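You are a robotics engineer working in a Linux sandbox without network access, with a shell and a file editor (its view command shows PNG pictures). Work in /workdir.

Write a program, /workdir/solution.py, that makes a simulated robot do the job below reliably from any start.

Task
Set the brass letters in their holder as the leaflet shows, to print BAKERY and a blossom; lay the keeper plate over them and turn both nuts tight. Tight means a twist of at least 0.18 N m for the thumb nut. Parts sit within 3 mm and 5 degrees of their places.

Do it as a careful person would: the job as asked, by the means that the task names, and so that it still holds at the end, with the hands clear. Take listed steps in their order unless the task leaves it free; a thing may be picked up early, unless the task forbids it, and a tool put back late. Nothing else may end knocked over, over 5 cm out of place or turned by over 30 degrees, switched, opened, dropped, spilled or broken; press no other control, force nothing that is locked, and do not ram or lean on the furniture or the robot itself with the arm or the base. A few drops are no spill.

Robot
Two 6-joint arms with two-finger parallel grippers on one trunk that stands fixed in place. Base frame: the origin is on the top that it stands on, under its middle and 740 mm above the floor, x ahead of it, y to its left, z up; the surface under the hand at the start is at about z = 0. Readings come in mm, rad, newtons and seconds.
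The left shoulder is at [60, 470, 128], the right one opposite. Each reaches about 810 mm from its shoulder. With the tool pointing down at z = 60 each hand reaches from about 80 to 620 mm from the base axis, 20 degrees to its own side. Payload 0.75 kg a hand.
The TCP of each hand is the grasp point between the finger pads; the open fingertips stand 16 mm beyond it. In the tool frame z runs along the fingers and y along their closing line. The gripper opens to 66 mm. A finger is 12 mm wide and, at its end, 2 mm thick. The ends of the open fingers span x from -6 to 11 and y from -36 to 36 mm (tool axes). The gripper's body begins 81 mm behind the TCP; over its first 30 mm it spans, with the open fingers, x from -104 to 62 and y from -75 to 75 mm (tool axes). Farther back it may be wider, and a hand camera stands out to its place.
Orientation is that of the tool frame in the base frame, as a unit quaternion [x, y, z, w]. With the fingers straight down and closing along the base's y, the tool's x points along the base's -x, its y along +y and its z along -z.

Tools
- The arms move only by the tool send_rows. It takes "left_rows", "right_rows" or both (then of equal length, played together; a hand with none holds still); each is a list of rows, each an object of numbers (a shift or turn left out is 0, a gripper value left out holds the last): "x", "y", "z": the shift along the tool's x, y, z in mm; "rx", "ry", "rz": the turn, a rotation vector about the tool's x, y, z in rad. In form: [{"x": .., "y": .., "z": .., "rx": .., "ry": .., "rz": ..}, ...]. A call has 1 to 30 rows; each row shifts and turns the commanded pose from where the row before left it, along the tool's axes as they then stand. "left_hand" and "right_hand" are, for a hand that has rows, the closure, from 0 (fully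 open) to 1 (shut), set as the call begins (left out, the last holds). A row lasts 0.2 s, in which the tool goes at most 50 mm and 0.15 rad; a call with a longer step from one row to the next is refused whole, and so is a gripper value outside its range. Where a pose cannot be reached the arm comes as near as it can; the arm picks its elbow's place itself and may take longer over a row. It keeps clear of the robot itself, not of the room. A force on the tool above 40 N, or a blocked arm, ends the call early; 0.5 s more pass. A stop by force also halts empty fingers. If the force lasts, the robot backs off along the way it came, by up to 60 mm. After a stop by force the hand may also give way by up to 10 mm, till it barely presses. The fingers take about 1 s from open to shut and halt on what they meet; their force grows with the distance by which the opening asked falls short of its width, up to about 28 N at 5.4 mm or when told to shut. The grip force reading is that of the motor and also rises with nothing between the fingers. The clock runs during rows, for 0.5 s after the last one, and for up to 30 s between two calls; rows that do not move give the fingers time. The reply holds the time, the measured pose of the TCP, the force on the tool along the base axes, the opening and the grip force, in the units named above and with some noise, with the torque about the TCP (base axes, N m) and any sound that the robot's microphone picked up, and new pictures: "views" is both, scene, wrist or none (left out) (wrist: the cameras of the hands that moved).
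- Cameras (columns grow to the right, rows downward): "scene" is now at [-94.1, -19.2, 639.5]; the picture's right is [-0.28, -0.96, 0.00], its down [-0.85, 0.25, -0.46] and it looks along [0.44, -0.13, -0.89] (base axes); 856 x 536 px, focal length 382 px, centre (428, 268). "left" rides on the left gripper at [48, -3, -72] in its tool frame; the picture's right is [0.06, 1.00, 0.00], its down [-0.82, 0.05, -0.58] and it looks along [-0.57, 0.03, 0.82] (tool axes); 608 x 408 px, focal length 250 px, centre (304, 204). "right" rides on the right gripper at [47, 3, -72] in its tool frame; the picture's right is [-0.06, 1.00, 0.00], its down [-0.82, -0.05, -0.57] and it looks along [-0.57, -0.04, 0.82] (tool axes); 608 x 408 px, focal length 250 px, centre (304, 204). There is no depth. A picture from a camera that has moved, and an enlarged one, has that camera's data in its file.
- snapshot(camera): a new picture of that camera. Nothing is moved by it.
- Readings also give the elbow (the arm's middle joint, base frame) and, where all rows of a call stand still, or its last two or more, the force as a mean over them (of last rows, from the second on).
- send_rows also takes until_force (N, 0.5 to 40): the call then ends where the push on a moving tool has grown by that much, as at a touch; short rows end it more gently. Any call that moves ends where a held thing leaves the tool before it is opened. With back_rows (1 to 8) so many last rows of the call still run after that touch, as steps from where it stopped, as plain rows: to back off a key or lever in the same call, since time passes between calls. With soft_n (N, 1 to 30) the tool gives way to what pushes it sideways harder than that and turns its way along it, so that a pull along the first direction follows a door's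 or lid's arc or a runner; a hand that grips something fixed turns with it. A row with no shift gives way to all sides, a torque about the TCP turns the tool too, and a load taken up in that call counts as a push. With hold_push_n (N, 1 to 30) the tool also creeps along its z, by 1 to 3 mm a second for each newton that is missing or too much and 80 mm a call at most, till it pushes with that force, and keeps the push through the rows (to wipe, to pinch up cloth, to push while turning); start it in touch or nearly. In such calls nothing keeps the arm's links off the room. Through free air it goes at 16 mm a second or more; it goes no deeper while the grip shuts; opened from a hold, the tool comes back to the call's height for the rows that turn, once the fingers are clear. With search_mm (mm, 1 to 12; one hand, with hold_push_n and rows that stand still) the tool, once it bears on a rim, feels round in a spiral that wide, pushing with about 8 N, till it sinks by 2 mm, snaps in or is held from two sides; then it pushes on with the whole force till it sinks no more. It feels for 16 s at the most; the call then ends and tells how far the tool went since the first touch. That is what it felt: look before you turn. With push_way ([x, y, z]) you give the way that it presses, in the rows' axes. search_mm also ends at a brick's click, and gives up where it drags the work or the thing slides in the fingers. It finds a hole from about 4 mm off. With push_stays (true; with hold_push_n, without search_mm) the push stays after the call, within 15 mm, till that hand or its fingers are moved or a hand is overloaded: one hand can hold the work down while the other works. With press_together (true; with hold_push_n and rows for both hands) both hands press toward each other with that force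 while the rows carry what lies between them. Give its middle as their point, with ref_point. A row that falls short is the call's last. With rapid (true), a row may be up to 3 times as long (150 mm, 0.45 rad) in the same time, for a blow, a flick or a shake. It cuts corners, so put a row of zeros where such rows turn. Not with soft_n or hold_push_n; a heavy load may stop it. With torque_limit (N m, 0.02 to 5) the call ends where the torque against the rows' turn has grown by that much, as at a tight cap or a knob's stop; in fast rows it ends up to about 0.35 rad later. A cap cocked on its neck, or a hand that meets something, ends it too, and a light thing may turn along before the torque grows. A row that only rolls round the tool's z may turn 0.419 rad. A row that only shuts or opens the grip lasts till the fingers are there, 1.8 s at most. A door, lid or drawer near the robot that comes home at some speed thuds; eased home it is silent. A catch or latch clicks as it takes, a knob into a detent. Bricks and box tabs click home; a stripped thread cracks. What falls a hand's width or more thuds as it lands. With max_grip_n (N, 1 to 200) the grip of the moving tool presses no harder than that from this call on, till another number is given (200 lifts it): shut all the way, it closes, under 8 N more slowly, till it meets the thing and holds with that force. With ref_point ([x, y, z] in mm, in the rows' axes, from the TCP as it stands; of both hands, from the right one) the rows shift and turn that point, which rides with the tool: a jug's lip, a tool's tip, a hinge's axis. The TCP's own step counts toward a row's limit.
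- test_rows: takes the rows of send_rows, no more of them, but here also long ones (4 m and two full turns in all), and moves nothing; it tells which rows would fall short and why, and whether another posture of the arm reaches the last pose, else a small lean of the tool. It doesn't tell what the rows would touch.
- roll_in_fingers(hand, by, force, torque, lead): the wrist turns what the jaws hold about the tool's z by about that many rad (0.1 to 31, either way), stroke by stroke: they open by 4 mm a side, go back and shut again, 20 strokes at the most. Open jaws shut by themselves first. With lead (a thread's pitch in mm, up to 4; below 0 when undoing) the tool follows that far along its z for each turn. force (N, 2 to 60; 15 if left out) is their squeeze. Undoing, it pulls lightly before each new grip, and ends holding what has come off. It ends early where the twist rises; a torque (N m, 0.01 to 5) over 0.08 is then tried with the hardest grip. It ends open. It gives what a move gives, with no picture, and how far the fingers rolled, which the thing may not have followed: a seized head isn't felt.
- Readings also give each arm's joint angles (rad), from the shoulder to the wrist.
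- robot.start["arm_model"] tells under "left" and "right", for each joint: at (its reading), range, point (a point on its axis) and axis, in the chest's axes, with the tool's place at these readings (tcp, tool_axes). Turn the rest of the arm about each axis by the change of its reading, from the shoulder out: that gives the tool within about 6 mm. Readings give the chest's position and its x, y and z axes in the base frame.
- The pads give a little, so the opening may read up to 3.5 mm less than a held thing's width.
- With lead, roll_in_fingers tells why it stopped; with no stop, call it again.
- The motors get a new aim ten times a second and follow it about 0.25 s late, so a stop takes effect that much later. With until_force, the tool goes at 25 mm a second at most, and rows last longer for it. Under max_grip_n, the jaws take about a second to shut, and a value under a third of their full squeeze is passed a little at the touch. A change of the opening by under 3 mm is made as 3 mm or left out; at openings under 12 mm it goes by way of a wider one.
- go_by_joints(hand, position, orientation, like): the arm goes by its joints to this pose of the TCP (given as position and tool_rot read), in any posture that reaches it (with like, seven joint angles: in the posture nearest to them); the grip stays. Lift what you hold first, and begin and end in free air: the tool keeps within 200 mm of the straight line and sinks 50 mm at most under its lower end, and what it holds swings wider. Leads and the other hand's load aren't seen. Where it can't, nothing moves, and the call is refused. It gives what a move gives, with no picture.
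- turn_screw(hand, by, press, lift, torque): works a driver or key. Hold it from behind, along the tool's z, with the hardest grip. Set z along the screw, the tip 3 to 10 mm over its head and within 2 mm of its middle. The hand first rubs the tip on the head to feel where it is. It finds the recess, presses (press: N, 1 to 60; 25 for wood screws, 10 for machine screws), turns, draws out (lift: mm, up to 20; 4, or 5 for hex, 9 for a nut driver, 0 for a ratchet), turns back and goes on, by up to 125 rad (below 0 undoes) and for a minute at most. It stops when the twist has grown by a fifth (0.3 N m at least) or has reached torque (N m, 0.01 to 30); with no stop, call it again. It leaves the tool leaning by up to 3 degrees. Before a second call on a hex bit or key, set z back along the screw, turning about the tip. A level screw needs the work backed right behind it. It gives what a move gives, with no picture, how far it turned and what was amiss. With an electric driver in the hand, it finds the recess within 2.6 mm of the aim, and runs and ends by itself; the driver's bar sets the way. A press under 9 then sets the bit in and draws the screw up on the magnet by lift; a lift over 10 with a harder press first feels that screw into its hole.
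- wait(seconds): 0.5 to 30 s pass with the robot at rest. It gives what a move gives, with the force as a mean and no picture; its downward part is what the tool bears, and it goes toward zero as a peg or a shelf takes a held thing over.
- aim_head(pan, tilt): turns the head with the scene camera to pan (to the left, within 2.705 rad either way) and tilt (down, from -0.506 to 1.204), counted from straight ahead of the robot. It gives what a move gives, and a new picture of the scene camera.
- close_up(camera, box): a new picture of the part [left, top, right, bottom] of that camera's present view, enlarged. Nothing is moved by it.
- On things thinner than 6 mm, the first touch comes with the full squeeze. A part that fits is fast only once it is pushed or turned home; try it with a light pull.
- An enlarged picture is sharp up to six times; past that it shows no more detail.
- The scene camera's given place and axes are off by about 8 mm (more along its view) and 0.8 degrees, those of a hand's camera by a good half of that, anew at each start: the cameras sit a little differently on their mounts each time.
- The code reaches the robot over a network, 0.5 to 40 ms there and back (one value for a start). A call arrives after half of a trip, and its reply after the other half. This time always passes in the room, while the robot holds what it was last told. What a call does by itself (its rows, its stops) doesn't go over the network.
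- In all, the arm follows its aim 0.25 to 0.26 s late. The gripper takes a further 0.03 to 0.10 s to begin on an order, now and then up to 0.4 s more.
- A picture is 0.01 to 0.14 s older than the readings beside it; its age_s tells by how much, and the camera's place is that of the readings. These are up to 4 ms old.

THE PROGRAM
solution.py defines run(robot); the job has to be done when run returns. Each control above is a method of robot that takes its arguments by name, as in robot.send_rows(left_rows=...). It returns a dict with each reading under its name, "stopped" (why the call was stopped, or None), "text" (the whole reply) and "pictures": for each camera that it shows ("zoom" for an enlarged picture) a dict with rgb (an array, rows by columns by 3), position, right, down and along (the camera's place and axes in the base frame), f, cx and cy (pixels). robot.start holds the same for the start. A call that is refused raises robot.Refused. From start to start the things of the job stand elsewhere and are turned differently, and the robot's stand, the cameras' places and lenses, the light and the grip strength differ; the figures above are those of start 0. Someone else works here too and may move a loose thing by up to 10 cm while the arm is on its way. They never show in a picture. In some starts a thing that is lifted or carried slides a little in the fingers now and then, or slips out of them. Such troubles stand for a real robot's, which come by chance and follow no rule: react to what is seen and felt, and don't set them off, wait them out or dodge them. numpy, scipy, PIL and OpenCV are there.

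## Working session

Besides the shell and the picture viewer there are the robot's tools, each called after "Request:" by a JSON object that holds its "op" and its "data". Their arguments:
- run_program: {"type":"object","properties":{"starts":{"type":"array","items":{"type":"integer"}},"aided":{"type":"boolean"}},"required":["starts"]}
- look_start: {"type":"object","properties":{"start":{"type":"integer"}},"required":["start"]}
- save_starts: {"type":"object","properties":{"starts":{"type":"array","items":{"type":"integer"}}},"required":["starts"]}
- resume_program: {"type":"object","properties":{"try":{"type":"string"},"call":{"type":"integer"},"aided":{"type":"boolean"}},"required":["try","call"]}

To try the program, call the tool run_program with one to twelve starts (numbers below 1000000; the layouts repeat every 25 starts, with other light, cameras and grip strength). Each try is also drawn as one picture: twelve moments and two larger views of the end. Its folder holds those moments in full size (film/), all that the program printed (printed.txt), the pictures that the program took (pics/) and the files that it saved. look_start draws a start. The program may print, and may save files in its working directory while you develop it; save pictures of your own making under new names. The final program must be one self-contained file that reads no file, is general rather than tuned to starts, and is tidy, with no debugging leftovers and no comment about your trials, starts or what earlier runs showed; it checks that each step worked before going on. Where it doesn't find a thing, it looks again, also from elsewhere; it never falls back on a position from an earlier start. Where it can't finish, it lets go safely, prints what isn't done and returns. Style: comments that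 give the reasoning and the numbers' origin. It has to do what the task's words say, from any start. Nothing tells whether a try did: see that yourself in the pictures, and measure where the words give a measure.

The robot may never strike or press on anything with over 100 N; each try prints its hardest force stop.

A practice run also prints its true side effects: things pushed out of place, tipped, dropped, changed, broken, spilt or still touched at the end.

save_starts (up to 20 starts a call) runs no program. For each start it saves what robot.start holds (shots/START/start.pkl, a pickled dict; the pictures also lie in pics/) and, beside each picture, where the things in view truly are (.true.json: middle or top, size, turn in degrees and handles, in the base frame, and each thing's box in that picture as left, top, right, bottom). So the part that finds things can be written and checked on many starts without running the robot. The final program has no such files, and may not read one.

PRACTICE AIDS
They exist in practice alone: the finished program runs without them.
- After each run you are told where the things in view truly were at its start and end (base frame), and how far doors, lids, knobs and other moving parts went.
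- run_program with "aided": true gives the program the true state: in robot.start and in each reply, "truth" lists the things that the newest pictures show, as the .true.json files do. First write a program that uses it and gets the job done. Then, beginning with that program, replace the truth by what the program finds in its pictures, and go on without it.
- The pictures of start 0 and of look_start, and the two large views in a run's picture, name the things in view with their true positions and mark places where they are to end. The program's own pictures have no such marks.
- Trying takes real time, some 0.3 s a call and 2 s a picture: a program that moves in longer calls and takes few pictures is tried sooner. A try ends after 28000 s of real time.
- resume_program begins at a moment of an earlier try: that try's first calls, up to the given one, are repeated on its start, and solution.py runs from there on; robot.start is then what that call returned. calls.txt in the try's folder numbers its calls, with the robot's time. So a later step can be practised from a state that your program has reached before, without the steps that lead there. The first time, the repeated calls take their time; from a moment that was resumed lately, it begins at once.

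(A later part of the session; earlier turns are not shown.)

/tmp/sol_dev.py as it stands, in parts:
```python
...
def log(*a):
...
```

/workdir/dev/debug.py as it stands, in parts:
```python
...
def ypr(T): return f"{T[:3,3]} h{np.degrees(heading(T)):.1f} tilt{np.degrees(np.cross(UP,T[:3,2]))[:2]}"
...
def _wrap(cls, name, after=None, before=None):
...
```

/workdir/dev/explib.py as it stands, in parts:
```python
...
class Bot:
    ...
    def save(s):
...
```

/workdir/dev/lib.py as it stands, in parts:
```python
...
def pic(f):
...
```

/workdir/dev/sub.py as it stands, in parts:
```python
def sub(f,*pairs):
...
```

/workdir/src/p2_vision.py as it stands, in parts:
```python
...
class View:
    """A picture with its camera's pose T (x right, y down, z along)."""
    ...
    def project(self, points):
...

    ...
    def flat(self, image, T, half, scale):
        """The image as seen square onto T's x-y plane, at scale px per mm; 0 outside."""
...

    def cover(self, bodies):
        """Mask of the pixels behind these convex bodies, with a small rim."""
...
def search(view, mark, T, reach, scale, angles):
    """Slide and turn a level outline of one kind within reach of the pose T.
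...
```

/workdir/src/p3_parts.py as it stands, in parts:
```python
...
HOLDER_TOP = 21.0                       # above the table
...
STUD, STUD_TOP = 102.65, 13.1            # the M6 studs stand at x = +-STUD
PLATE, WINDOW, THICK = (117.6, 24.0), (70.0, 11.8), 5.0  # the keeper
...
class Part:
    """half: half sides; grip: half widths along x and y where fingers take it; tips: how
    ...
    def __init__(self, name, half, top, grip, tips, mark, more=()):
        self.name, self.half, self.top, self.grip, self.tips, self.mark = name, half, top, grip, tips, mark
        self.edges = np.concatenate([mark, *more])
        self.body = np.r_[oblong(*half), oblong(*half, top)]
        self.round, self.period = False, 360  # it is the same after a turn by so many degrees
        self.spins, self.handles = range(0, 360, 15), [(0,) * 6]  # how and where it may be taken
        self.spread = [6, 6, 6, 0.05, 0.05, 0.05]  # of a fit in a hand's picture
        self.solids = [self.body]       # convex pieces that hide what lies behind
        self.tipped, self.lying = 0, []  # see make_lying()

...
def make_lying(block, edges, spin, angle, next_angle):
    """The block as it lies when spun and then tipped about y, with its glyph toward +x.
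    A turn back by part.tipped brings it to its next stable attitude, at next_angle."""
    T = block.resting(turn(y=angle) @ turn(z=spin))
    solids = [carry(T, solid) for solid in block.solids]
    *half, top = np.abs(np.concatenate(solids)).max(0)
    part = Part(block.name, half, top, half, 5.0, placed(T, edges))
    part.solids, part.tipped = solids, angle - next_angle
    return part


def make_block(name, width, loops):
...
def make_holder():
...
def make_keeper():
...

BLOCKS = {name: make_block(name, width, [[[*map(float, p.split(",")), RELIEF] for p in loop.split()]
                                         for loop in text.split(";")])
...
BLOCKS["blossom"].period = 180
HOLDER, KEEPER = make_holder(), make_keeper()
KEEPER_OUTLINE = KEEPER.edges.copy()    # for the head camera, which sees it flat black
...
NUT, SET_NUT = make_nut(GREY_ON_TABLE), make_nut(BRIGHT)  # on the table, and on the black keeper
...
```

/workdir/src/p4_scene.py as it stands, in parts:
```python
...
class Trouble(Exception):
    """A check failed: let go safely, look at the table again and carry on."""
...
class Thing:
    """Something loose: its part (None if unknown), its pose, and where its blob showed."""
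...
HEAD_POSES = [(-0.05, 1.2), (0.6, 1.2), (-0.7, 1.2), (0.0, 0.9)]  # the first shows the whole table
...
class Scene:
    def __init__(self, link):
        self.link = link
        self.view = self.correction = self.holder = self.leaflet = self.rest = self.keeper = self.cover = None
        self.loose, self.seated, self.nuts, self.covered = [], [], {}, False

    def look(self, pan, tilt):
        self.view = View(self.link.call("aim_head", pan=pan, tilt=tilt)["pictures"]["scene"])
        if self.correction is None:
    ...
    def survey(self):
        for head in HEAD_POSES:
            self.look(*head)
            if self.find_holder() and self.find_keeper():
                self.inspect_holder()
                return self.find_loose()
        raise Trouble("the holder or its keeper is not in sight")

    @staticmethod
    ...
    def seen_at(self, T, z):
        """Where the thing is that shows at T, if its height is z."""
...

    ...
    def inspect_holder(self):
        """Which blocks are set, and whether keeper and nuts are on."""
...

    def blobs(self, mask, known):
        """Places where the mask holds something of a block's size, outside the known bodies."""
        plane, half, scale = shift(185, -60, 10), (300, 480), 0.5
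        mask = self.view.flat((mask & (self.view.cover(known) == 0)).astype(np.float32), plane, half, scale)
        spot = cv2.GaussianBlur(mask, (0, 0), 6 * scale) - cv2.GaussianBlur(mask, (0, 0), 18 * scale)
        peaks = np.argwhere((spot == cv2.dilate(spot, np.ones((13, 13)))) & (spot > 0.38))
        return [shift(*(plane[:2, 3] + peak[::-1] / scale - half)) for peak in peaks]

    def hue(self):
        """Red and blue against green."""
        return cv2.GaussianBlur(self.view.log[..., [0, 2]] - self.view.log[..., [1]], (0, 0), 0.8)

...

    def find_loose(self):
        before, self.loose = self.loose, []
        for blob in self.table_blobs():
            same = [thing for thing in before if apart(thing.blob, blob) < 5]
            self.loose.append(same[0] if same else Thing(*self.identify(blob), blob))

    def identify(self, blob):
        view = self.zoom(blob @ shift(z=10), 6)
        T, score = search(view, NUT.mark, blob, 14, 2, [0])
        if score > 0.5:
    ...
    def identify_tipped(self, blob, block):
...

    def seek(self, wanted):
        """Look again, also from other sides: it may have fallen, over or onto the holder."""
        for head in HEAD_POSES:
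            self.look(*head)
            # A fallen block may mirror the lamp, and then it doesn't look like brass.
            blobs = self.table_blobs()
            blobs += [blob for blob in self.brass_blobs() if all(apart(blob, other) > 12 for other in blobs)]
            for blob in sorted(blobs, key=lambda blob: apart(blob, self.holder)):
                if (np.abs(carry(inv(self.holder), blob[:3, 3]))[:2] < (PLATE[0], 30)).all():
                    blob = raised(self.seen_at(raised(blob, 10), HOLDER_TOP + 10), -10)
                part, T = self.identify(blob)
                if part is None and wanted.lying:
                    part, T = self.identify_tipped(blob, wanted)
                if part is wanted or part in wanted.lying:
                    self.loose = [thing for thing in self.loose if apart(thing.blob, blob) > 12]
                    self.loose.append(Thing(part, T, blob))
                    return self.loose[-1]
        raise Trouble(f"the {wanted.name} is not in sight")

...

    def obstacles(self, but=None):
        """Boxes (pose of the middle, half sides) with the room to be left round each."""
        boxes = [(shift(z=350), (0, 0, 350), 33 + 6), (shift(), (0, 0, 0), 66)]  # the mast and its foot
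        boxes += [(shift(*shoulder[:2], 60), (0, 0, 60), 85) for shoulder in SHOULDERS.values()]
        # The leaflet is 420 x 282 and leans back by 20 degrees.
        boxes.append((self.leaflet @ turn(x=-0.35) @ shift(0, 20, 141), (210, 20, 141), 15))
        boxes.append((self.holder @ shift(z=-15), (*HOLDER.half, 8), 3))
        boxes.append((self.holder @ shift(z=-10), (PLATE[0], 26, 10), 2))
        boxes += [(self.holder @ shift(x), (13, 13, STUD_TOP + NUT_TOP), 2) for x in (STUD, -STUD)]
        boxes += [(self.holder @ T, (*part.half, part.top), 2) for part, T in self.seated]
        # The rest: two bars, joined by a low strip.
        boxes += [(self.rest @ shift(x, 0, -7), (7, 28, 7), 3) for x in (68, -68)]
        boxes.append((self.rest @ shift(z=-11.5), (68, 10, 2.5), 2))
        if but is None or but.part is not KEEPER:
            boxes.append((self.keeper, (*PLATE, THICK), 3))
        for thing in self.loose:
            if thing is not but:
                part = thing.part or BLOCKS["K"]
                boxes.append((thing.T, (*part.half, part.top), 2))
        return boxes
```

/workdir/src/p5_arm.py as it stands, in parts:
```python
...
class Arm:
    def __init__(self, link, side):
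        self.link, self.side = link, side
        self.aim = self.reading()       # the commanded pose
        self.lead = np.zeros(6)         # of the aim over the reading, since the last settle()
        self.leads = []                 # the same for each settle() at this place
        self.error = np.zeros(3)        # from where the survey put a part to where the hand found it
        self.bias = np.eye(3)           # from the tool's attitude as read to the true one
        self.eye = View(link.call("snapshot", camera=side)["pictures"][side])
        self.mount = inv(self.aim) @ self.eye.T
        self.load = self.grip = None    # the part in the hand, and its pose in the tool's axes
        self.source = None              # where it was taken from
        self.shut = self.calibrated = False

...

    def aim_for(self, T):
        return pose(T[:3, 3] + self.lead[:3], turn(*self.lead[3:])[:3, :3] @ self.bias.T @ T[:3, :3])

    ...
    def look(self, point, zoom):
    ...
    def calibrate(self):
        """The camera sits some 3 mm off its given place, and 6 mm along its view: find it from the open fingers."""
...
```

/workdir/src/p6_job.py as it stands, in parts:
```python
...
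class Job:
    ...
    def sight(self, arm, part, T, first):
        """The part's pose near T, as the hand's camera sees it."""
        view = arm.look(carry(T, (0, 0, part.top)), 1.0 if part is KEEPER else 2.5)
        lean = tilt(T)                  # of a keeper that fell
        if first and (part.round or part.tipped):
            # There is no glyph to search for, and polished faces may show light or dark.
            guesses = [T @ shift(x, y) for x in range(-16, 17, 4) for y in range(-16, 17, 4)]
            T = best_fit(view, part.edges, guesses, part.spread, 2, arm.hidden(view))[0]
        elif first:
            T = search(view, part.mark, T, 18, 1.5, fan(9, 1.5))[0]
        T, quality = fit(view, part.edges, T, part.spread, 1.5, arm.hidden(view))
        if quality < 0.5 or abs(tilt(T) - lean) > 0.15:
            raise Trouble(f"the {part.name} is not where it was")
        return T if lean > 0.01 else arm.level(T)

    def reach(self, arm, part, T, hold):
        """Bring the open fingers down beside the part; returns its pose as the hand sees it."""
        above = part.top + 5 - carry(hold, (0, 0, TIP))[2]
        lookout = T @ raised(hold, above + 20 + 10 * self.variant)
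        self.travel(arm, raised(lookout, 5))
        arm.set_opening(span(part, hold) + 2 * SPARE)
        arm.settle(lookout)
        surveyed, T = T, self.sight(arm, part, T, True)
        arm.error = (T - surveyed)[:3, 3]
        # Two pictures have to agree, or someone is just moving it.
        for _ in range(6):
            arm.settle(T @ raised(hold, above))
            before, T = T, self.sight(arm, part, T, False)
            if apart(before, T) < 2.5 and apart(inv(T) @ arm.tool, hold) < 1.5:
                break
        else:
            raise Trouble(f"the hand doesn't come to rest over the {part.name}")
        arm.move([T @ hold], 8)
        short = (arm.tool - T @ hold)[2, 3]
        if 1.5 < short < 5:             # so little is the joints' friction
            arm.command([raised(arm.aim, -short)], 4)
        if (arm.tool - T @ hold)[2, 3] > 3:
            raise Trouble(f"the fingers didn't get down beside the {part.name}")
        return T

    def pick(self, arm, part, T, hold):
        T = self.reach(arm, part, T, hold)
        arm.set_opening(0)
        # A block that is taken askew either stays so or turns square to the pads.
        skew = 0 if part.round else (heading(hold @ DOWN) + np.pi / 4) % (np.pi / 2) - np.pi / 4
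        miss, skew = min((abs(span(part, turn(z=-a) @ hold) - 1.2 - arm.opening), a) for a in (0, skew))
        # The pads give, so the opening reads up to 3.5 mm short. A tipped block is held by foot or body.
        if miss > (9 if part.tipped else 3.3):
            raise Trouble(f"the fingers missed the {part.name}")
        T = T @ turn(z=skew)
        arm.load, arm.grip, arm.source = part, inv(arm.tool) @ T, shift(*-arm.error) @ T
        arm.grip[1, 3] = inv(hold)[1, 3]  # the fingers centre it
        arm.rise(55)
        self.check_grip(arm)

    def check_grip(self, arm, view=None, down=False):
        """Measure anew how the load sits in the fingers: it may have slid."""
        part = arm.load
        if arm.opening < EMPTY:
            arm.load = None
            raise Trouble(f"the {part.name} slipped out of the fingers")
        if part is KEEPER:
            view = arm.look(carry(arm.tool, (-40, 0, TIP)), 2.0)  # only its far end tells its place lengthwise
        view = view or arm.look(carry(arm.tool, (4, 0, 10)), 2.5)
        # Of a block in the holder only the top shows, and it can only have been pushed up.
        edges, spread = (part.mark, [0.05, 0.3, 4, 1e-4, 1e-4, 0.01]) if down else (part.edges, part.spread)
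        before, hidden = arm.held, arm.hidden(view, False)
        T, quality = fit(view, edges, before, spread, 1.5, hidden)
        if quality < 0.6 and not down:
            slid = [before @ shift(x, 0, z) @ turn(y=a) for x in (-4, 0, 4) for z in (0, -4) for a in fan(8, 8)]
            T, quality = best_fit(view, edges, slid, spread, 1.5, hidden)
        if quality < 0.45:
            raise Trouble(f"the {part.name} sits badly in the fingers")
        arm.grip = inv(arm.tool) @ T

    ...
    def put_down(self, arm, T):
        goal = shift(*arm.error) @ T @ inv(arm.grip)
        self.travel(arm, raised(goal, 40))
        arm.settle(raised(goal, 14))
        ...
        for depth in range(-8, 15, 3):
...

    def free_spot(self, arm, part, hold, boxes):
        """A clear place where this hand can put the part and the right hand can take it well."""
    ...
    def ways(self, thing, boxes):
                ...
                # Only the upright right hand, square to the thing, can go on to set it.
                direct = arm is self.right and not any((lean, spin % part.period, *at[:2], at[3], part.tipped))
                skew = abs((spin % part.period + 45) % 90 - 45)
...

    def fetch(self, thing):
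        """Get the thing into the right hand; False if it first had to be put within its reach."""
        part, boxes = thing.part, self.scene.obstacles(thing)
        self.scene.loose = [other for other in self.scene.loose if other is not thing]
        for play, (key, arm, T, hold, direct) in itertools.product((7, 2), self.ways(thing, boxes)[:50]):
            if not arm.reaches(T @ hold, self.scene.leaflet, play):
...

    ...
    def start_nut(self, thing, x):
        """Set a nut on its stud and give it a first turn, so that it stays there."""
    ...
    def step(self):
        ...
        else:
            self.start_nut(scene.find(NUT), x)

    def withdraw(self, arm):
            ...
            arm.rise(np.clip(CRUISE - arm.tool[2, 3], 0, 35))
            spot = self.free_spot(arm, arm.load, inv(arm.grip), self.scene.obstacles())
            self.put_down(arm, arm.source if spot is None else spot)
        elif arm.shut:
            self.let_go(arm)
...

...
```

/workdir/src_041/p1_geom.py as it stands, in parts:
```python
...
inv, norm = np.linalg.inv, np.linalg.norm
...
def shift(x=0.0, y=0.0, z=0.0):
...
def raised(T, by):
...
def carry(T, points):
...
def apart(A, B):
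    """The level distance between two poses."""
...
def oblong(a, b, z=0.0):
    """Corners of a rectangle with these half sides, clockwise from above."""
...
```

```bash
cd /workdir && cat build.sh inj.sh k.sh b.sh; cat dev/debug.py; ls dev; cat dev/exb.py; cat dev/lib.py | head -60; ls | head -80
```

```text
#!/bin/bash
# ./build.sh [dev]
cd /workdir
python3 - "$@" <<'PY'
import glob,sys
parts=[open(f).read().strip('\n') for f in sorted(glob.glob('src/p*.py'))]
s=parts[0]+'\n\n'+'\n\n\n'.join(parts[1:])+'\n'
for a in sys.argv[1:]: s+=open('dev/debug.py' if a=='dev' else a).read()
open('solution.py','w').write(s)
compile(s,'solution.py','exec'); print(len(s.split('\n')),'lines')
PY
#!/bin/bash
# ./inj.sh '[("keeper",5)]' '["keeper"]' ['stop expr']
echo "
DROPS=$1; WATCH=$2; STOP=lambda s: ${3:-False}" > /tmp/drops.py; ./build.sh dev dev/inj.py /tmp/drops.py
#!/bin/bash
for d in runs/$1*; do echo "== $d"
grep -h "TRUTH\|DROP\|TROUBLE\|seek\|PUT\|END" $d/log.txt | sed 's/ hold .*//; s/tilt\[-\?0\. -\?0\.\]//; s/  */ /g; s/\.0\([], ]\)/\1/g; s/NUT //; s/(the readings.*//; s/ block//g; s/ t[0-9]*\]/]/' | grep -v "TROUBLE dropped\|TRUTH *$" | awk '{k=$0; sub(/^\[[^]]*\] /,"",k); if(k!=p[$2]) print; p[$2]=k}' | cut -c1-${3:-120} | head -${2:-50}; done
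#!/bin/bash
python3 brief.py $1 | sed 's/NUT //g; s/ s[0-9]\b//g; s/|[0-9]* [LR]:[A-Za-z]* put//g; s/\[-\?0\.[0-9]* -\?0\.[0-9]* -\?[01]\.[0-9]*\]//g; s/  */ /g; s/|[0-9]* R:[BAKERY] |/|/g; s/|[0-9]* R:[BAKERY] |/|/g; s/|[0-9]* R:[BAKERY] |/|/g; s/tip \[[^]]*\]//g; s/catch True//g; s/TROUBLE //g; s/the right arm stopped in//g; s/(right hand): the held thing//g; s/  */ /g' | cut -c1-${2:-900}


# ===== dev-only instrumentation =====
import sys, time, traceback, pickle
np.set_printoptions(precision=1, suppress=True, linewidth=220)
_LOG = open("log.txt", "w"); _J = {}; _RAW = True; _N = [0, 0]
def log(*a):
    j = _J.get("j"); print(f"[{_N[1]} t{j.link.readings['t']:.0f}]" if j else "", *a, file=_LOG); _LOG.flush()
def fmt(T): return f"{T[:3,3]} r{np.degrees(rotvec(T))}"
def ypr(T): return f"{T[:3,3]} h{np.degrees(heading(T)):.1f} tilt{np.degrees(np.cross(UP,T[:3,2]))[:2]}"
_fit = fit
def fit(view, edges, T, spread, slack, hidden=None, prior=None):
    R, q = _fit(view, edges, T, spread, slack, hidden, prior)
    who = sys._getframe(1).f_code.co_name
    if who not in ("<genexpr>", "calibrate", "identify", "inspect_holder", "find_keeper"):
        _N[0] += 1
        k = 2; im = cv2.resize(view.rgb[..., ::-1], None, fx=k, fy=k, interpolation=cv2.INTER_CUBIC)
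        c = crossings(view, edges, R, 2, hidden)
        if c is not None:
            for (u, v), ok in zip(c[1], (c[4] * (np.abs(c[3]) < 1.3)).max(1) > 0.25):
                cv2.circle(im, (int((u + .5) * k), int((v + .5) * k)), 1, (255, 0, 0) if ok else (0, 0, 255), -1)
        cv2.putText(im, f"{_N[0]} {who} q{q:.2f}", (5, 25), 0, 0.9, (255, 255, 255), 2)
        cv2.imwrite(f"f{_N[0]:03d}.jpg", im, [1, 80])
        pickle.dump((dict(rgb=cv2.imencode(".png", view.rgb)[1], position=view.T[:3, 3], right=view.T[:3, 0], down=view.T[:3, 1], along=view.T[:3, 2], f=view.f, cx=view.centre[0] + .5, cy=view.centre[1] + .5), edges.astype(np.float32), T, spread, slack, None if hidden is None else cv2.imencode(".png", hidden)[1], who), open(f"f{_N[0]:03d}.pkl", "wb")) if _RAW else None
        log(f"  fit{_N[0]} {who} q{q:.2f} d {fmt(inv(T) @ R)}")
    return R, q
_search = search
def search(view, mark, T, reach, scale, angles):
    R, s = _search(view, mark, T, reach, scale, angles)
    who = sys._getframe(1).f_code.co_name
    if who not in ("<listcomp>", "identify", "calibrate", "inspect_holder", "find_keeper"): log(f"  search {who} s{s:.2f} d {fmt(inv(T) @ R)}")
    return R, s
def _wrap(cls, name, after=None, before=None):
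    f = getattr(cls, name)
    def g(self, *a, **k):
        if before: before(self, *a, **k)
        r = f(self, *a, **k)
        if after: after(self, r, *a, **k)
        return r
    setattr(cls, name, g)
def _count(s, r, name, **k):
    _N[1] += 1
    if name not in ("test_rows", "close_up", "aim_head", "send_rows", "snapshot", "wait") or r.get("stopped") or "sound" in r["text"] or "heard" in r["text"] or "out of reach" in r["text"] or k.keys() & {"search_mm", "hold_push_n"}:
        log("  reply", name, {a: b for a, b in k.items() if "rows" not in a}, "|", " ".join(l for l in r["text"].split("\n") if not l.startswith(("left_", "right_", "chest", "head", "t:")))[:500])
_wrap(Link, "call", _count)
def _F(s): return np.array(s.link.readings[s.side + "_ft_force"])
_wrap(Arm, "settle", lambda s, r, T: log(f" settle {s.side} {T[:3,3]} err {(s.tool-T)[:3,3]} r{np.degrees(rotvec(s.tool@inv(T)))} lead {s.lead[:3]} F{_F(s)}"))
_wrap(Arm, "move", lambda s, r, p, *a: log(f" move {s.side} {p[-1][:3,3]} err {(s.tool-p[-1])[:3,3]} r{np.degrees(rotvec(s.tool@inv(p[-1])))} F{_F(s)}"))
_wrap(Arm, "set_opening", lambda s, r, w: log(f" opening {w:.1f} -> {s.opening} f{s.link.readings[s.side+'_finger_force']}"))
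_wrap(Arm, "calibrate", lambda s, r: log(f"calibrate {s.side} {s.calibrated} {s.mount[:3,3]}"))
_wrap(Arm, "level", lambda s, r, T, *a: log(f"  level {ypr(r)} bias {np.degrees(rotvec(s.bias))}" + (f" load {fmt(inv(r)@s.tool@s.grip)}" if s.load else "")))
_wrap(Job, "check_grip", lambda s, r, arm, *a, **k: log(f"  grip {fmt(DOWN@arm.grip)} w{arm.opening}"))
_wrap(Job, "pick", before=lambda s, arm, part, T, hold: log(f"PICK {arm.side} {part.name} {ypr(T)} hold {fmt(hold@DOWN)}"))
_wrap(Job, "put_down", before=lambda s, arm, T, *a: log(f"PUT {arm.side} {ypr(T)}"))
_wrap(Arm, "roll", lambda s, r, a, st, t=None, about=0: log(f"NUT tw{t:.2f}{'+' if r else '-'}" if about else f"  roll {a:.2f} {r} {s.tool[:3,3]} M{np.array(s.link.readings[s.side+'_torque'])*100}"))
_wrap(Arm, "reaches", lambda s, r, g, l, p: None if r else log(f"  noreach {s.side} {ypr(g@DOWN)} {p} {s.link.readings['text'][-110:]}"))
_wrap(Job, "observe", lambda s, r, arm, h, first=False, down=False: log(f"DOWN {(inv(r)@arm.tool@arm.grip)[:3,3] - slot(s.scene.seated, arm.load)[:3,3]}") if down and arm.load is not KEEPER and (inv(r)@arm.tool@arm.grip)[2,3] < 2 else log(f"DOWN {np.r_[(inv(r)@arm.tool@arm.grip)[:3,3], np.degrees(rotvec(inv(r)@arm.tool@arm.grip))]}") if arm.load is KEEPER and (inv(r)@arm.tool@arm.grip)[2,3] < 15.5 else None)

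def _sv(s, r, *a):
    log(f"SURVEY holder {ypr(s.holder)} keeper {None if s.keeper is None else ypr(s.keeper)} cov {s.covered} nuts {[(inv(s.holder)@T)[:3,3] for T in s.nuts.values()]} leaflet {ypr(s.leaflet)}")
    log("   seated", " ".join(f"{p.name[:2]}:{T[0,3]-slot(s.seated[:i],p)[0,3]:.2f},{T[1,3]:.1f},{np.degrees(heading(T)):.1f}" for i, (p, T) in enumerate(s.seated)))
    log("   loose", " ".join(f"{t.part.name[:3] if t.part else '?'}:{t.T[0,3]:.0f},{t.T[1,3]:.0f},{np.degrees(heading(t.T)):.0f}" for t in s.loose))
_wrap(Scene, "survey", _sv)
_tinit = Trouble.__init__
def _ti(s, *a): log("TROUBLE", *a); _tinit(s, *a)
Trouble.__init__ = _ti
def run(robot):
    j = _J["j"] = Job(robot); t0 = time.process_time()
    try: j.run()
    except SystemExit: pass
    except Exception: traceback.print_exc(file=sys.stdout); traceback.print_exc(file=_LOG)
    log("END cpu", time.process_time() - t0)
_wrap(Job, "catches", lambda s, r, arm, tip: log(f"NUT catch {r}"))
_wrap(Arm, "command", lambda s, r, aims, *a, **k: log(f"  pull {s.tool[:3,3]} F{_F(s)}") if sys._getframe(2).f_code.co_name == "catches" else None)
_wrap(Scene, "seek", lambda s, r, w: log(f"NUT seek {w.name} tipped {r.part.tipped:.2f} {ypr(r.T)}"))
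_wrap(Job, "sight_stud", lambda s, r, arm, h, x: log(f"NUT tip {r[:3,3]}"))
an2.py
blk0.pkl
bundle.py
c1.py
cal.pkl
debug.py
drift.py
e1.py
e2.py
e3.py
e4.py
e5.py
e6.py
exb.py
exb2.py
exk.py
exk2.py
exk3.py
exk4.py
explib.py
geo1.py
geo10.py
geo11.py
geo12.py
geo13.py
geo14.py
geo2.py
geo3.py
geo4.py
geo5.py
geo6.py
geo7.py
geo7b.py
geo8.py
geo9.py
geo9b.py
glyph0.pkl
glyph_table.txt
glyphs.py
hold0.pkl
hold1.pkl
inj.py
k1.py
k2.py
kfit.py
kin.py
lay.py
lib.py
m1.py
n1.py
n2.py
n3.py
n4.py
roll.pkl
strip.py
sub.py
sv.py
t1.pkl
t1.py
t2.py
t3.py
t4.py
t5.py
t6.py
t7.py
t8.py
vcore.py
exec(open('dev/lib.py').read())
def zooms(d,p,after,n=60):
    """the zoom picture (6x) that shows p nearest its middle, after this call"""
    fs=sorted(glob.glob(f'runs/{d}/pics/*.json'),key=lambda f:int(f.split('/')[-1].split('_')[0]))
    fs=[f[:-5] for f in fs if 'true' not in f]
    sc=[f for f in fs if f.endswith('scene')]
    v0=View(pic(sc[1])); C=Scene.calibrate(v0)
    k=fs.index(sc[after]); v=View(pic(fs[k])); v.T=v.T@C
    out=[]
    for f in fs[k+1:k+n]:
        if not f.endswith('zoom'): break
        j=json.load(open(f+'.json'))
        if j['f']<v.f*5: continue
        z=View(pic(f),v.T); out.append((norm(z.project(p)-(z.width/2,z.height/2)),f,z))
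    return v,min(out,key=lambda o:o[0])
def scenes_after(d,call):
    return sum(1 for l in open(f'runs/{d}/calls.txt') if 'aim_head' in l and int(l.split()[0])<=call)
CASES=[('050_start0',(218,-232,15),425,'R'),('050_start1',(160,-100,28),138,'A'),('050_start3',(110,-155,16),180,'A')]
if __name__=='__main__':
  ims=[]
  for d,p,call,name in CASES:
    for k in (0,1):
        v,(e,f,z)=zooms(d,np.array(p,float),scenes_after(d,call)+k)
        print(d,k,round(e),f[-12:])
        if e<150: break
    u,w=z.project(np.array(p,float)).astype(int)
    ims.append(cv2.resize(cv2.getRectSubPix(z.rgb,(260,260),(float(u),float(w))),None,fx=1.6,fy=1.6))
  Image.fromarray(np.hstack(ims)).save('pics/a.png')
import json,glob,sys,re,pickle
from PIL import Image
exec(''.join(open(f).read()+'\n' for f in sorted(glob.glob('/workdir/src/p*.py'))))
np.set_printoptions(precision=2, suppress=True, linewidth=220)
def pic(f):
    p=json.load(open(f+'.json')); p['rgb']=np.array(Image.open(f+'.png').convert('RGB')); return p
def load(d,n):
    p,edges,T,spread,slack,hid,who=pickle.load(open(f'runs/{d}/f{n:03d}.pkl','rb'))
    p['rgb']=cv2.imdecode(p['rgb'],1)
    return View(p),edges.astype(float),T,spread,slack,None if hid is None else cv2.imdecode(hid,0),who
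def overlay(view,edges,R,hidden=None,k=2):
    im = cv2.resize(view.rgb[..., ::-1], None, fx=k, fy=k, interpolation=cv2.INTER_CUBIC)
    c = crossings(view, edges, R, 2, hidden)
    for (u, v), ok in zip(c[1], (c[4] * (np.abs(c[3]) < 1.3)).max(1) > 0.25):
        cv2.circle(im, (int((u + .5) * k), int((v + .5) * k)), 1, (255, 255, 0) if ok else (0, 0, 255), -1)
    return im
def fmt(T): return f"{T[:3,3]} r{np.degrees(rotvec(T))}"
b.sh
brief.py
build.sh
dev
inj.sh
k.sh
mont.py
ov.py
pics
runs
shots
solution.py
src
src_022
src_029
src_035
src_041
start0
tab.py
```

```bash
cd /workdir && cat dev/inj.py; cat dev/exb2.py; for s in 0 1 3 4; do echo == $s; grep -n "aim_head" runs/050_start$s/calls.txt | awk '{printf "%s ", $1}' | sed 's/[0-9]*://g' | cut -c1-400; echo; grep -h "DROP" runs/050_start$s/log.txt | cut -c1-60 | tail -2; done
```

```text
# ===== dev-only: injected slip-outs =====
_DIRECT = [False]; _send = Arm.send; _ROWS = [0]
def _isend(self, rows, **o):
    if self.load is None or not DROPS or DROPS[0][0] not in (self.load.name, "*") or self.load.tipped or o:
        _ROWS[0] = 0 if self.load is None else _ROWS[0]
        return _send(self, rows, **o)
    n = DROPS[0][1] - _ROWS[0]
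    if n >= len(rows):
        _ROWS[0] += len(rows); return _send(self, rows, **o)
    _send(self, rows[:n]); DROPS.pop(0); _ROWS[0] = 0
    _LAST["name"] = "@" + self.load.name.lower() + " "
    log(f"NUT DROP {self.load.name} at {self.held[:3,3]}")
    self.link.call("send_rows", **{self.side + "_rows": (rows[n:n + 2] + [{}] * 2), self.side + "_hand": float(1 - (self.opening + 5) / OPEN)})
    self.aim = self.reading(); self.load = None
    raise Trouble("dropped")
Arm.send = _isend

_bf = best_fit
def best_fit(view, edges, guesses, *a, **k):
    R, q = _bf(view, edges, guesses, *a, **k)
    if sys._getframe(1).f_code.co_name == "examine_keeper":
        fit(view, edges, R, *a, **k); log(f"TRUTH examine fit{_N[0]} q{q:.2f} {ypr(R)}")
    return R, q

_wrap(Job, "pick", before=lambda s, arm, part, T, hold: _DIRECT.__setitem__(0, sys._getframe(2).f_locals.get("direct", True)))
def _stop(s, *a):
    if STOP(s): raise SystemExit
STOP = lambda s: False
_wrap(Job, "step", before=_stop)
_LAST = {}
def _tr(s, r, *a):
    t = s.link.readings.get("truth") or []
    out = []
    for x in t:
        if _LAST.get("name") and _LAST["name"] in x["name"].replace("letter ", "@").replace("blossom", "@blossom").replace("thumb ", "@").replace("keeper p", "@keeper p") + " ": out.append(f"{x['centre']} y{x.get('yaw')} t{x.get('tilt')}")
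    if out: log("TRUTH", "; ".join(out)); _LAST.clear()
_wrap(Scene, "look", _tr)

_run = run
def run(robot):
    global DROPS
    if DROPS == "random":
        import random
        rng = random.Random(int(abs(robot.start["right_position"][0]) * 10 + abs(robot.start["left_position"][1]) * 1000) + SEED)
        DROPS = [(n, rng.choice(ROWS)) for n in NAMES]
        log("TRUTH plan", DROPS)
    _run(robot)
exec(open('dev/exb.py').read().split("if __name__")[0])
ims=[]
import time
for d,p,call,name in CASES:
    v,(e,f,z)=zooms(d,np.array(p,float),scenes_after(d,call))
    u,w=v.project(np.array(p,float)).astype(int)
    sc=Scene(None); sc.view=v
    if e>100:
        ims.append(cv2.resize(cv2.getRectSubPix(v.rgb,(70,70),(float(u),float(w))),(416,416),interpolation=cv2.INTER_CUBIC)[...,::-1]); print(sc.hue()[w-6:w+7:3,u-6:u+7:3,1]); continue
    blob=shift(*v.at_height(v.project(np.array(p,float)),10)[:2])@shift(2,-2)
    guesses = [blob @ shift(x, y) @ turn(z=a) for x in (-4, 0, 4) for y in (-4, 0, 4) for a in fan(170, 20)]
    for spread in ([4, 4, 1e-3, 1e-5, 1e-5, 0.2],[4,4,1e-3,0.1,0.1,0.2]):
        t0=time.time(); r=[(*best_fit(z,part.edges,guesses,spread,2),part) for part in BLOCKS[name].lying]
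        print(d,[(round(q,2),round(np.degrees(tilt(T))),round(np.degrees(heading(T)))) for T,q,_ in r],round(time.time()-t0))
    T,q,part=best(r); u,w=z.project(np.array(p,float))
    ims.append(cv2.resize(cv2.getRectSubPix(overlay(z,part.edges,T,None,2),(416,416),(2*u,2*w)),(416,416)))
cv2.imwrite('pics/a.png',np.hstack(ims))
== 0
9 45 50 87 115 137 144 176 182 209 238 261 266 304 310 338 368 393 419 425 442 447 470 476 497 502 528 532 557 561 590 596 623 628 655 660 694 700 734 739 

[388 t666] NUT DROP E at [ 159.5 -110.8   52.9]
[414 t701] NUT DROP R at [ 260.8 -238.6   65. ]
== 1
9 45 74 105 132 136 159 166 184 188 208 214 241 249 269 275 305 312 333 338 364 370 396 403 429 435 

[40 t72] NUT DROP B at [ 92.1 181.6  62.4]
[127 t204] NUT DROP A at [ 156.2 -144.9   56.7]
== 3
9 44 50 83 89 124 150 171 176 199 204 231 237 261 267 298 303 334 339 374 380 405 410 443 447 486 492 531 536 

[39 t67] NUT DROP B at [123.1 117.4  60.4]
[166 t268] NUT DROP A at [ 112.  -188.6   60.6]
== 4
9 45 50 81 109 133 161 187 192 216 221 254 260 290 322 346 373 405 425 430 460 465 497 524 553 580 608 630 636 666 696 750 771 795 825 903 

[766 t1228] NUT DROP nut at [188.1 -93.   61.1]
[790 t1267] NUT DROP nut at [ 109.3 -133.    64.8]
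```

```bash
cd /workdir && cat > dev/err.py <<'E'
import re,glob,numpy as np
np.set_printoptions(precision=1,suppress=True,linewidth=200)
for d in sorted(glob.glob('runs/039*'))[:6]:
    out=[];pend=None;holder=None
    for l in open(d+'/log.txt'):
        m=re.search(r'PICK (\w+) (\w+) \[([^\]]*)\]',l)
        if m: pend=(m[1][0],m[2][:2],np.array(m[3].split(),float)); continue
        m=re.search(r'level \[([^\]]*)\]',l)
        if m and pend:
            e=np.array(m[1].split(),float)-pend[2]; out.append(f"{pend[0]}{pend[1]}({pend[2][0]:.0f},{pend[2][1]:.0f}){np.round(e).astype(int)}"); pend=None
    print(d,' '.join(out))
E
python3 dev/err.py | sed 's/  */ /g; s/\[ /[/g'
```

```text
runs/039_start53 lB(120,117)[1 6 0] rB(134,74)[4 -3 -2] rA(3,-227)[8 -2 0] lK(22,157)[2 7 1] rK(136,74)[4 -3 -1] lE(-11,82)[6 8 0] rE(141,77)[4 -4 -1] rR(329,-313)[0 -1 1] lY(172,280)[-2 2 2] rY(132,69)[3 -4 0] rbl(29,-117)[6 -2 -1] rke(279,-21)[2 -2 -1] rnu(246,-208)[2 -3 0] lnu(242,179)[-2 3 2] rnu(86,-80)[5 -3 1]
runs/039_start56 lB(21,147)[5 -5 0] rB(243,-33)[-2 0 1] rA(59,-72)[-1 0 3] rA(242,-105)[-2 0 1] lK(213,219)[4 -2 0] rK(242,-30)[-2 0 1] lE(125,174)[5 -4 0] rE(242,-28)[-2 0 1] rR(26,-320)[-5 -3 -1] rR(236,-109)[-3 0 1] lY(213,141)[3 -3 0] rY(239,-28)[-2 0 1] rbl(37,-199)[-4 -2 1] rke(312,-34)[-2 0 0] rnu(276,-208)[-2 0 2] lnu(47,247)[6 -7 1] rnu(238,-33)[-2 -1 2]
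runs/039_start60 lB(203,291)[-4 -3 1] rB(239,41)[-2 2 1] rA(36,-158)[-1 3 1] lK(83,206)[-5 -1 0] rK(238,44)[-2 2 1] lE(99,161)[-5 -1 1] lE(312,37)[-3 -1 0] rE(240,43)[-2 2 0] rR(194,-300)[-1 2 2] lY(266,133)[-3 -3 1] rY(225,-48)[-2 2 1] rbl(259,-273)[0 2 1] rke(294,-114)[-1 3 1] rnu(18,-301)[-1 3 2] rnu(80,-49)[-2 2 1] rnu(75,-152)[-2 3 1]
runs/039_start65 lB(222,98)[-1 -1 2] rB(179,61)[1 -1 0] rA(-62,-54)[2 0 2] rA(238,-239)[1 0 0] lK(45,221)[-2 -2 2] rK(178,59)[1 -1 0] rE(183,-14)[1 -1 1] rR(210,-390)[1 -1 1] rR(240,-197)[-1 0 -2] rR(175,-107)[1 -1 1] lY(210,194)[-1 -2 2] rY(180,-46)[1 -1 0] rbl(162,-247)[2 0 0] rke(255,-46)[0 2 -1] rnu(-31,-332)[4 1 2] lnu(323,153)[-1 -2 2] rnu(180,-46)[2 -1 1]
runs/039_start72 lB(34,143)[6 5 2] rB(314,-79)[-3 0 1] rA(213,-464)[2 8 2] rA(334,-48)[-2 -1 1] rA(331,-54)[-2 0 1] lK(110,184)[5 4 2] rK(91,-77)[-4 -1 1] lE(309,39)[2 5 2] rE(330,-0)[-2 -1 1] rR(230,-231)[-5 2 1] lY(6,86)[7 4 2] rY(339,-47)[-3 0 2] rbl(314,-212)[-3 1 2] rke(247,-78)[-4 1 1] rnu(265,-348)[-2 4 2] lnu(264,171)[1 4 3] rnu(314,-2)[-2 -1 2]
runs/039_start73 lB(136,202)[-2 -1 0] rB(268,-32)[5 -7 1] rA(216,-426)[0 -3 0] rA(191,-145)[6 -8 2] lK(20,272)[-3 1 -2] rK(268,-45)[5 -7 2] lE(211,305)[-2 -2 0] rE(267,-47)[5 -8 2] rR(3,-109)[12 -8 4] rR(142,-254)[7 -8 1] lY(46,180)[-2 0 -1] rY(268,-27)[5 -8 2] rbl(206,-280)[5 -7 1] rke(225,32)[6 -7 1] rnu(258,-187)[3 -7 2] lnu(128,140)[-2 0 0] rnu(268,-32)[5 -8 2]
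```

```bash
cd /workdir && cat > dev/exc.py <<'E'
exec(open('dev/lib.py').read())
def scene_views(d):
    fs=sorted(glob.glob(f'runs/{d}/pics/*_scene.json'),key=lambda f:int(f.split('/')[-1].split('_')[0]))
    fs=[f[:-5] for f in fs if 'true' not in f][1:]
    calls=[int(l.split()[0].rstrip(':')) for l in open(f'runs/{d}/calls.txt') if 'aim_head' in l]
    C=Scene.calibrate(View(pic(fs[0])))
    def get(call):
        v=View(pic(fs[calls.index(call)])); v.T=v.T@C; return v
    return get
CASES=[('050_start0',(218,-232,15),393,419),('050_start1',(160,-100,28),105,132),('050_start3',(110,-155,16),150,171),('050_start4',(106,-135,38),771,795)]
if __name__=='__main__':
    rows=[]
    for d,p,a,b in CASES:
        g=scene_views(d); A,B=g(a),g(b)
        print(np.abs(A.T-B.T).max())
        ch=np.abs(cv2.GaussianBlur(B.log-A.log,(0,0),0.8)).max(2)
        u,w=B.project(np.array(p,float))
        c=lambda im: cv2.resize(cv2.getRectSubPix(im,(110,70),(float(u),float(w))),None,fx=3,fy=3,interpolation=cv2.INTER_CUBIC)
        chi=np.dstack([np.clip(ch*300,0,255).astype(np.uint8)]*3)
        rows.append(np.hstack([c(A.rgb),c(B.rgb),c(chi),cv2.resize(chi,(336,210))]))
    Image.fromarray(np.vstack(rows)).save('pics/a.png')
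E
python3 dev/exc.py
```

```text
0.0
0.0
0.0
0.0
```

View /workdir/pics/a.png

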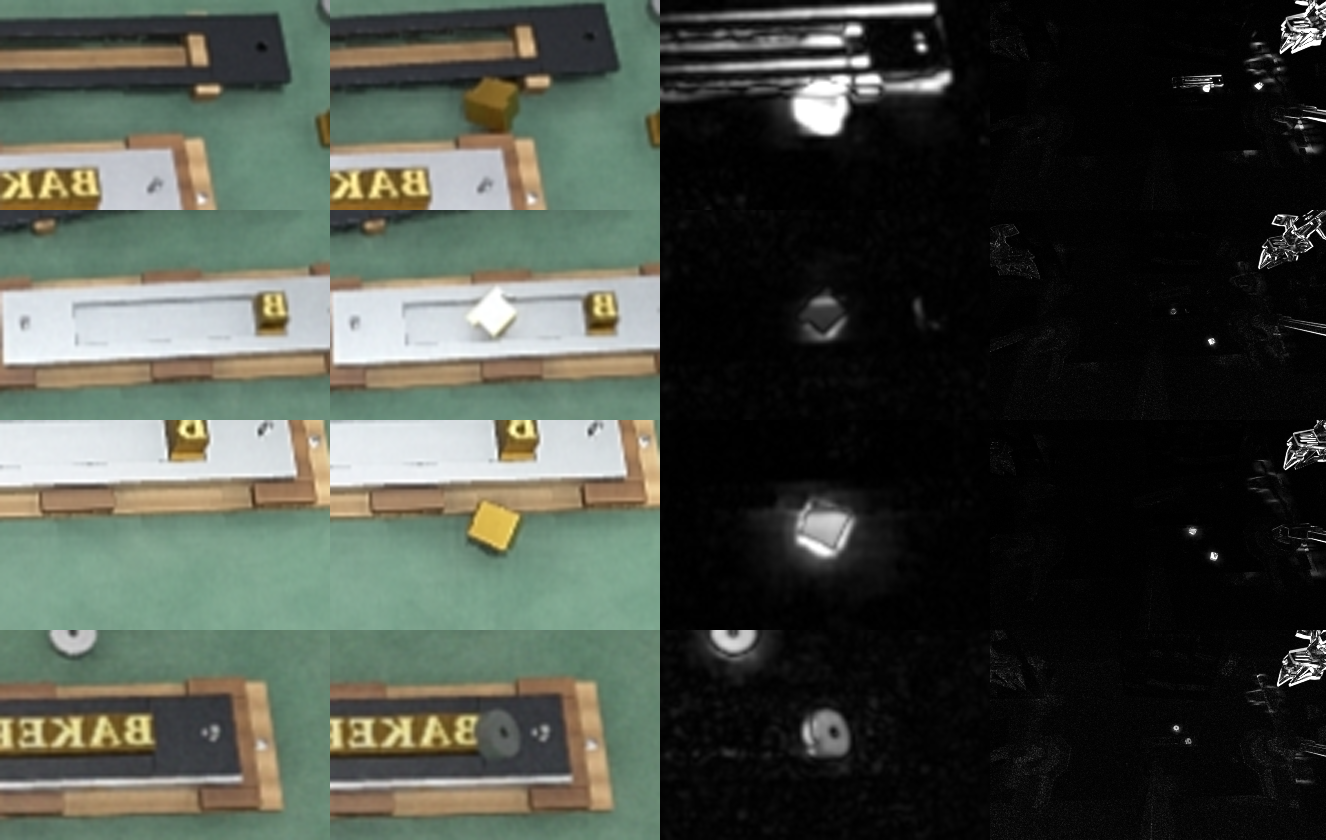

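```bash
cd /workdir && cp -r src src_050 && cat > /tmp/e.py <<'E'
exec(open('dev/sub.py').read())
sub('src/p3_parts.py',
'''        self.solids = [self.body]       # convex pieces that hide what lies behind
''','''        self.play = 3.3                 # how far the opening may be from its width: the pads give
        self.solids = [self.body]       # convex pieces that hide what lies behind
''',
'''    part.solids, part.tipped = solids, angle - next_angle
''','''    part.solids, part.tipped = solids, angle - next_angle
    part.play = 9                       # it is held by its foot or by its body
''',
'''BLOCKS = {name: make_block(''','''def make_lump():
    """Any block or nut that lies askew, and so is taken unseen: it is from 10 to 36 mm wide."""
    part = Part("fallen part", (14, 14), 26, (18, 18), 4.0, np.zeros((0, 4, 3)))
    part.round, part.period, part.play = True, 15, 27
    part.handles = [(0, 0, z, 0, 0, 0) for z in (0, 4, 8)]
    return part


BLOCKS = {name: make_block(''',
'''HOLDER, KEEPER = make_holder(), make_keeper()''','''HOLDER, KEEPER, LUMP = make_holder(), make_keeper(), make_lump()''')

s=open('src/p4_scene.py').read()
a=s.index('    def hue(self):'); b=s.index('    def find_loose(self):')
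s=s[:a]+'''    def off_table(self):
        """Mask of what hasn't the table's hue."""
        hue = cv2.GaussianBlur(self.view.log[..., [0, 2]] - self.view.log[..., [1]], (0, 0), 0.8)
        table = np.median(self.view.flat(hue, shift(180), (180, 330), 0.2).reshape(-1, 2), 0)
        return norm(hue - table, axis=2) > 0.2

    def table_blobs(self):
        known = [carry(self.holder, np.r_[oblong(*HOLDER.half, -HOLDER_TOP), oblong(*HOLDER.half, -10)]),
                 carry(self.keeper, KEEPER.body), carry(self.rest, oblong(75, 28, -5))]
        return self.blobs(self.off_table() & (self.view.cover(known) == 0))

    def fresh_blobs(self):
        """What has turned up since this step began. The grain changes the log by some 0.03."""
        change = np.abs(cv2.GaussianBlur(self.view.log - self.earlier, (0, 0), 0.8)).max(2)
        return self.blobs(self.off_table() & (change > 0.12))

'''+s[b:]
a=s.index('    def seek(self, wanted):'); b=s.index('    def obstacles(')
s=s[:a]+'''    def ground(self, blob):
        """Where the thing is that makes this blob: on the keeper, the holder or the table."""
        for top in (self.keeper @ shift(z=THICK), self.holder):
            T = raised(self.seen_at(raised(blob, 10), top[2, 3] + 10), -10)
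            if (np.abs(carry(inv(top), T[:3, 3]))[:2] < (PLATE[0], 30)).all():
                return T
        return blob

    def find_fallen(self, wanted):
        """It may lie tipped over or on something. If no outline fits, it is the nearest unknown thing."""
        def besides(blobs, others):
            return [blob for blob in blobs if all(apart(blob, other) > 12 for other in others)]

        blobs = besides([thing.blob for thing in self.loose if thing.part is None], self.clutter)
        blobs += besides(self.fresh_blobs(), [thing.blob for thing in self.loose])
        lump = None
        for blob in sorted(blobs, key=lambda blob: apart(blob, self.holder)):
            part, T = self.identify(self.ground(blob))
            if part is None and wanted.lying:
                part, T = self.identify_tipped(T, wanted)
            if part is wanted or part in wanted.lying:
                return Thing(part, T, blob)
            # A nut on its stud may be in its thread, and must not be pulled at.
            if part is None and besides([T], [self.holder @ shift(x) for x in (STUD, -STUD)]):
                lump = lump or Thing(LUMP, T, blob)
        return lump

    def seek(self, wanted):
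        """Look again from other sides."""
        for head in HEAD_POSES[1:]:
            self.look(*head)
            for blob in self.table_blobs():
                part, T = self.identify(blob)
                if part is wanted:
                    return Thing(part, T, blob)
        return None

    def find(self, part, count=1):
        """One of so many like parts that should be loose. One that fell comes first: it may be in the way."""
        found = [thing for thing in self.loose if thing.part is part]
        stray = self.find_fallen(part) if len(found) < count else None
        if not found and (stray is None or stray.part is LUMP):
            stray = self.seek(part) or stray
        if not found and stray is None:
            raise Trouble(f"the {part.name} is not in sight")
        return stray or min(found, key=lambda thing: thing.T[1, 3])

'''+s[b:]
open('src/p4_scene.py','w').write(s)
sub('src/p4_scene.py',
'''    def blobs(self, mask, known):
        """Places where the mask holds something of a block's size, outside the known bodies."""''',
'''    def blobs(self, mask):
        """Places where the mask holds something of a block's size."""''',
'''self.view.flat((mask & (self.view.cover(known) == 0)).astype(np.float32), plane, half, scale)''','''self.view.flat(mask.astype(np.float32), plane, half, scale)''',
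'''        self.loose, self.seated, self.nuts, self.covered = [], [], {}, False
''','''        self.loose, self.seated, self.nuts, self.covered = [], [], {}, False
        self.clutter = None             # blobs that were unknown from the start, such as the robot's bolts
        self.firsts, self.earlier = {}, None  # the first picture of each state of the work, and of the present one
''',
'''                self.inspect_holder()
                return self.find_loose()
''','''                self.inspect_holder()
                self.earlier = self.firsts.setdefault((len(self.seated), self.covered, len(self.nuts)), self.view.log)
                return self.find_loose()
''',
'''Thing(*self.identify(blob), blob))

    def identify(''','''Thing(*self.identify(blob), blob))
        if self.clutter is None:
            self.clutter = [thing.blob for thing in self.loose if thing.part is None]

    def identify(''',
'''    def obstacles(self, but=None):''','''    def obstacles(self, keeper=True):''',
'''        if but is None or but.part is not KEEPER:
            boxes.append((self.keeper, (*PLATE, THICK), 3))
        for thing in self.loose:
            if thing is not but:
                part = thing.part or BLOCKS["K"]
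                boxes.append((thing.T, (*part.half, part.top), 2))
''','''        if keeper:
            boxes.append((self.keeper, (*PLATE, THICK), 3))
        for thing in self.loose:
            part = thing.part or LUMP
            boxes.append((thing.T, (*part.half, part.top), 2))
''')
sub('src/p5_arm.py',
'''        self.error = np.zeros(3)        # from where the survey put a part to where the hand found it
''','''        self.errors = []                # from where the survey put parts to where the hand found them
''',
'''        self.source = None              # where it was taken from
''','''        self.source = None              # the tool's pose when it took it
''',
'''    def aim_for(self, T):''','''    def expected(self, T):
        """Where this hand will find what the survey puts at T."""
        return shift(*np.median(self.errors, 0)) @ T if self.errors else T

    def aim_for(self, T):''')
sub('src/p6_job.py',
'''        """The part's pose near T, as the hand's camera sees it."""
''','''        """The part's pose near T, as the hand's camera sees it."""
        if part is LUMP:
            return arm.expected(T) if first else T
''',
'''        arm.error = (T - surveyed)[:3, 3]
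''','''        arm.errors.append((T - surveyed)[:3, 3])
''',
'''        # The pads give, so the opening reads up to 3.5 mm short. A tipped block is held by foot or body.
        if miss > (9 if part.tipped else 3.3):''','''        if miss > part.play:''',
'''part, inv(arm.tool) @ T, shift(*-arm.error) @ T''','''part, inv(arm.tool) @ T, arm.tool''',
'''            raise Trouble(f"the {part.name} slipped out of the fingers")
''','''            raise Trouble(f"the {part.name} slipped out of the fingers")
        if part is LUMP:
            return
''',
'''        goal = shift(*arm.error) @ T @ inv(arm.grip)
''','''        """Set the load down at T; with None, where it was taken from."""
        goal = arm.source if T is None else arm.expected(T) @ inv(arm.grip)
''',
'''direct = arm is self.right and not any((lean, spin % part.period, *at[:2], at[3], part.tipped))''',
'''square = not any((lean, spin % part.period, *at[:2], at[3], part.tipped))
                direct = arm is self.right and square and part is not LUMP''',
'''        part, boxes = thing.part, self.scene.obstacles(thing)
        self.scene.loose = [other for other in self.scene.loose if other is not thing]
''','''        if sum(self.misses.values()) % 3 == 2 and thing.part is not KEEPER:
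            thing = Thing(LUMP, shift(*thing.T[:3, 3]), thing.blob)  # missed twice: it doesn't lie as it seems to
        self.scene.loose = [other for other in self.scene.loose if apart(other.blob, thing.blob) > 12]
        part, boxes = thing.part, self.scene.obstacles(keeper=thing.part is not KEEPER)
''',
'''self.start_nut(scene.find(NUT), x)''','''self.start_nut(scene.find(NUT, 2 - len(scene.nuts)), x)''',
'''            spot = self.free_spot(arm, arm.load, inv(arm.grip), self.scene.obstacles())
            self.put_down(arm, arm.source if spot is None else spot)
''','''            self.put_down(arm, self.free_spot(arm, arm.load, inv(arm.grip), self.scene.obstacles()))
''')
sub('dev/debug.py','''_wrap(Scene, "seek", lambda s, r, w: log(f"NUT seek {w.name} tipped {r.part.tipped:.2f} {ypr(r.T)}"))''',
'''_wrap(Scene, "seek", lambda s, r, w: log(f"NUT seek {w.name} {r and ypr(r.T)}"))
_wrap(Scene, "find_fallen", lambda s, r, w: log(f"NUT seek fallen {w.name} " + (f"{r.part.name} tipped {r.part.tipped:.2f} {ypr(r.T)}" if r else "none")))''',
'''log(f"PUT {arm.side} {ypr(T)}")''','''log(f"PUT {arm.side} {'source' if T is None else ypr(T)}")''')
E
python3 /tmp/e.py && cat > dev/exd.py <<'E'
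exec(open('dev/exc.py').read().split("if __name__")[0])
for d in sys.argv[1:]:
    g=scene_views(d)
    calls=[(int(l.split()[0].rstrip(':')),l) for l in open(f'runs/{d}/calls.txt') if 'aim_head' in l]
    prev=None; out=[]
    for c,l in calls:
        v=g(c)
        if prev is None: T0=v.T
        if np.abs(v.T-T0).max()>1: continue
        if prev is not None:
            sc=Scene(None); sc.view=v; sc.earlier=prev.log
            out.append(f"{c}:"+",".join(f"({b[0,3]:.0f} {b[1,3]:.0f})" for b in sc.fresh_blobs()))
        prev=v
    print(d," ".join(out))
E
python3 dev/exd.py 050_start0 050_start1 050_start3 050_start4 | cut -c1-900
```

```text
050_start0 45:(375 154) 50: 87:(219 -34) 115:(-73 -342),(167 -176) 137:(-73 -342),(79 -134) 144: 176:(43 -540),(-3 -522),(53 -510),(-79 -342),(71 -150) 182: 209:(49 -518),(-79 -342),(211 -28) 238:(167 -156) 261:(191 256) 266: 304:(243 -36) 310: 338:(223 -30) 368:(167 -136) 393:(167 -112) 419:(-73 -342),(211 -230) 425: 442: 447: 470: 476: 497: 502: 528: 532: 557: 561: 590: 596: 623: 628: 655: 660: 694: 700: 734: 739:
050_start1 45:(85 178) 74:(335 -2) 105:(-59 -540),(49 -540),(169 -174) 132:(171 -102) 136: 159: 166: 184: 188: 208: 214: 241: 249: 269: 275: 305: 312: 333: 338: 364: 370: 396: 403: 429: 435:
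050_start3 44:(111 92) 50: 83:(183 92) 89: 124:(233 -92) 150:(167 -176) 171:(113 -156) 176: 199: 204: 231: 237: 261: 267: 298: 303: 334: 339: 374: 380: 405: 410: 443: 447: 486: 492: 531: 536:
050_start4 45:(211 128) 50: 81:(297 10) 109:(113 -124) 133:(113 -104) 161:(283 30) 187:(123 -44) 192: 216:(55 -520),(125 -272),(121 -44) 221: 254:(-49 -540),(-3 -530),(55 -516),(119 -276) 260: 290:(-47 -540),(-3 -526),(181 -206) 322:(113 -84) 346:(121 276) 373:(285 30) 405:(113 -64) 425:(-1 -530),(187 -168) 430: 460:(121 -256) 465: 497:(-1 -540),(183 -166) 524:(197 -240) 553:(113 -44) 580:(285 28) 608:(113 -22) 630:(23 -262) 636: 666:(181 -164) 696:(117 -32),(113 -4) 750:(99 -174),(133 -174),(211 -130),(245 -130),(135 -100),(135 -78),(97 -76),(221 -60),(97 -54),(135 -38),(213 4),(243 6),(99 50),(133 50) 771:(181 -94) 795:(119 -140) 825:(285 16) 903:(127 -148)
```

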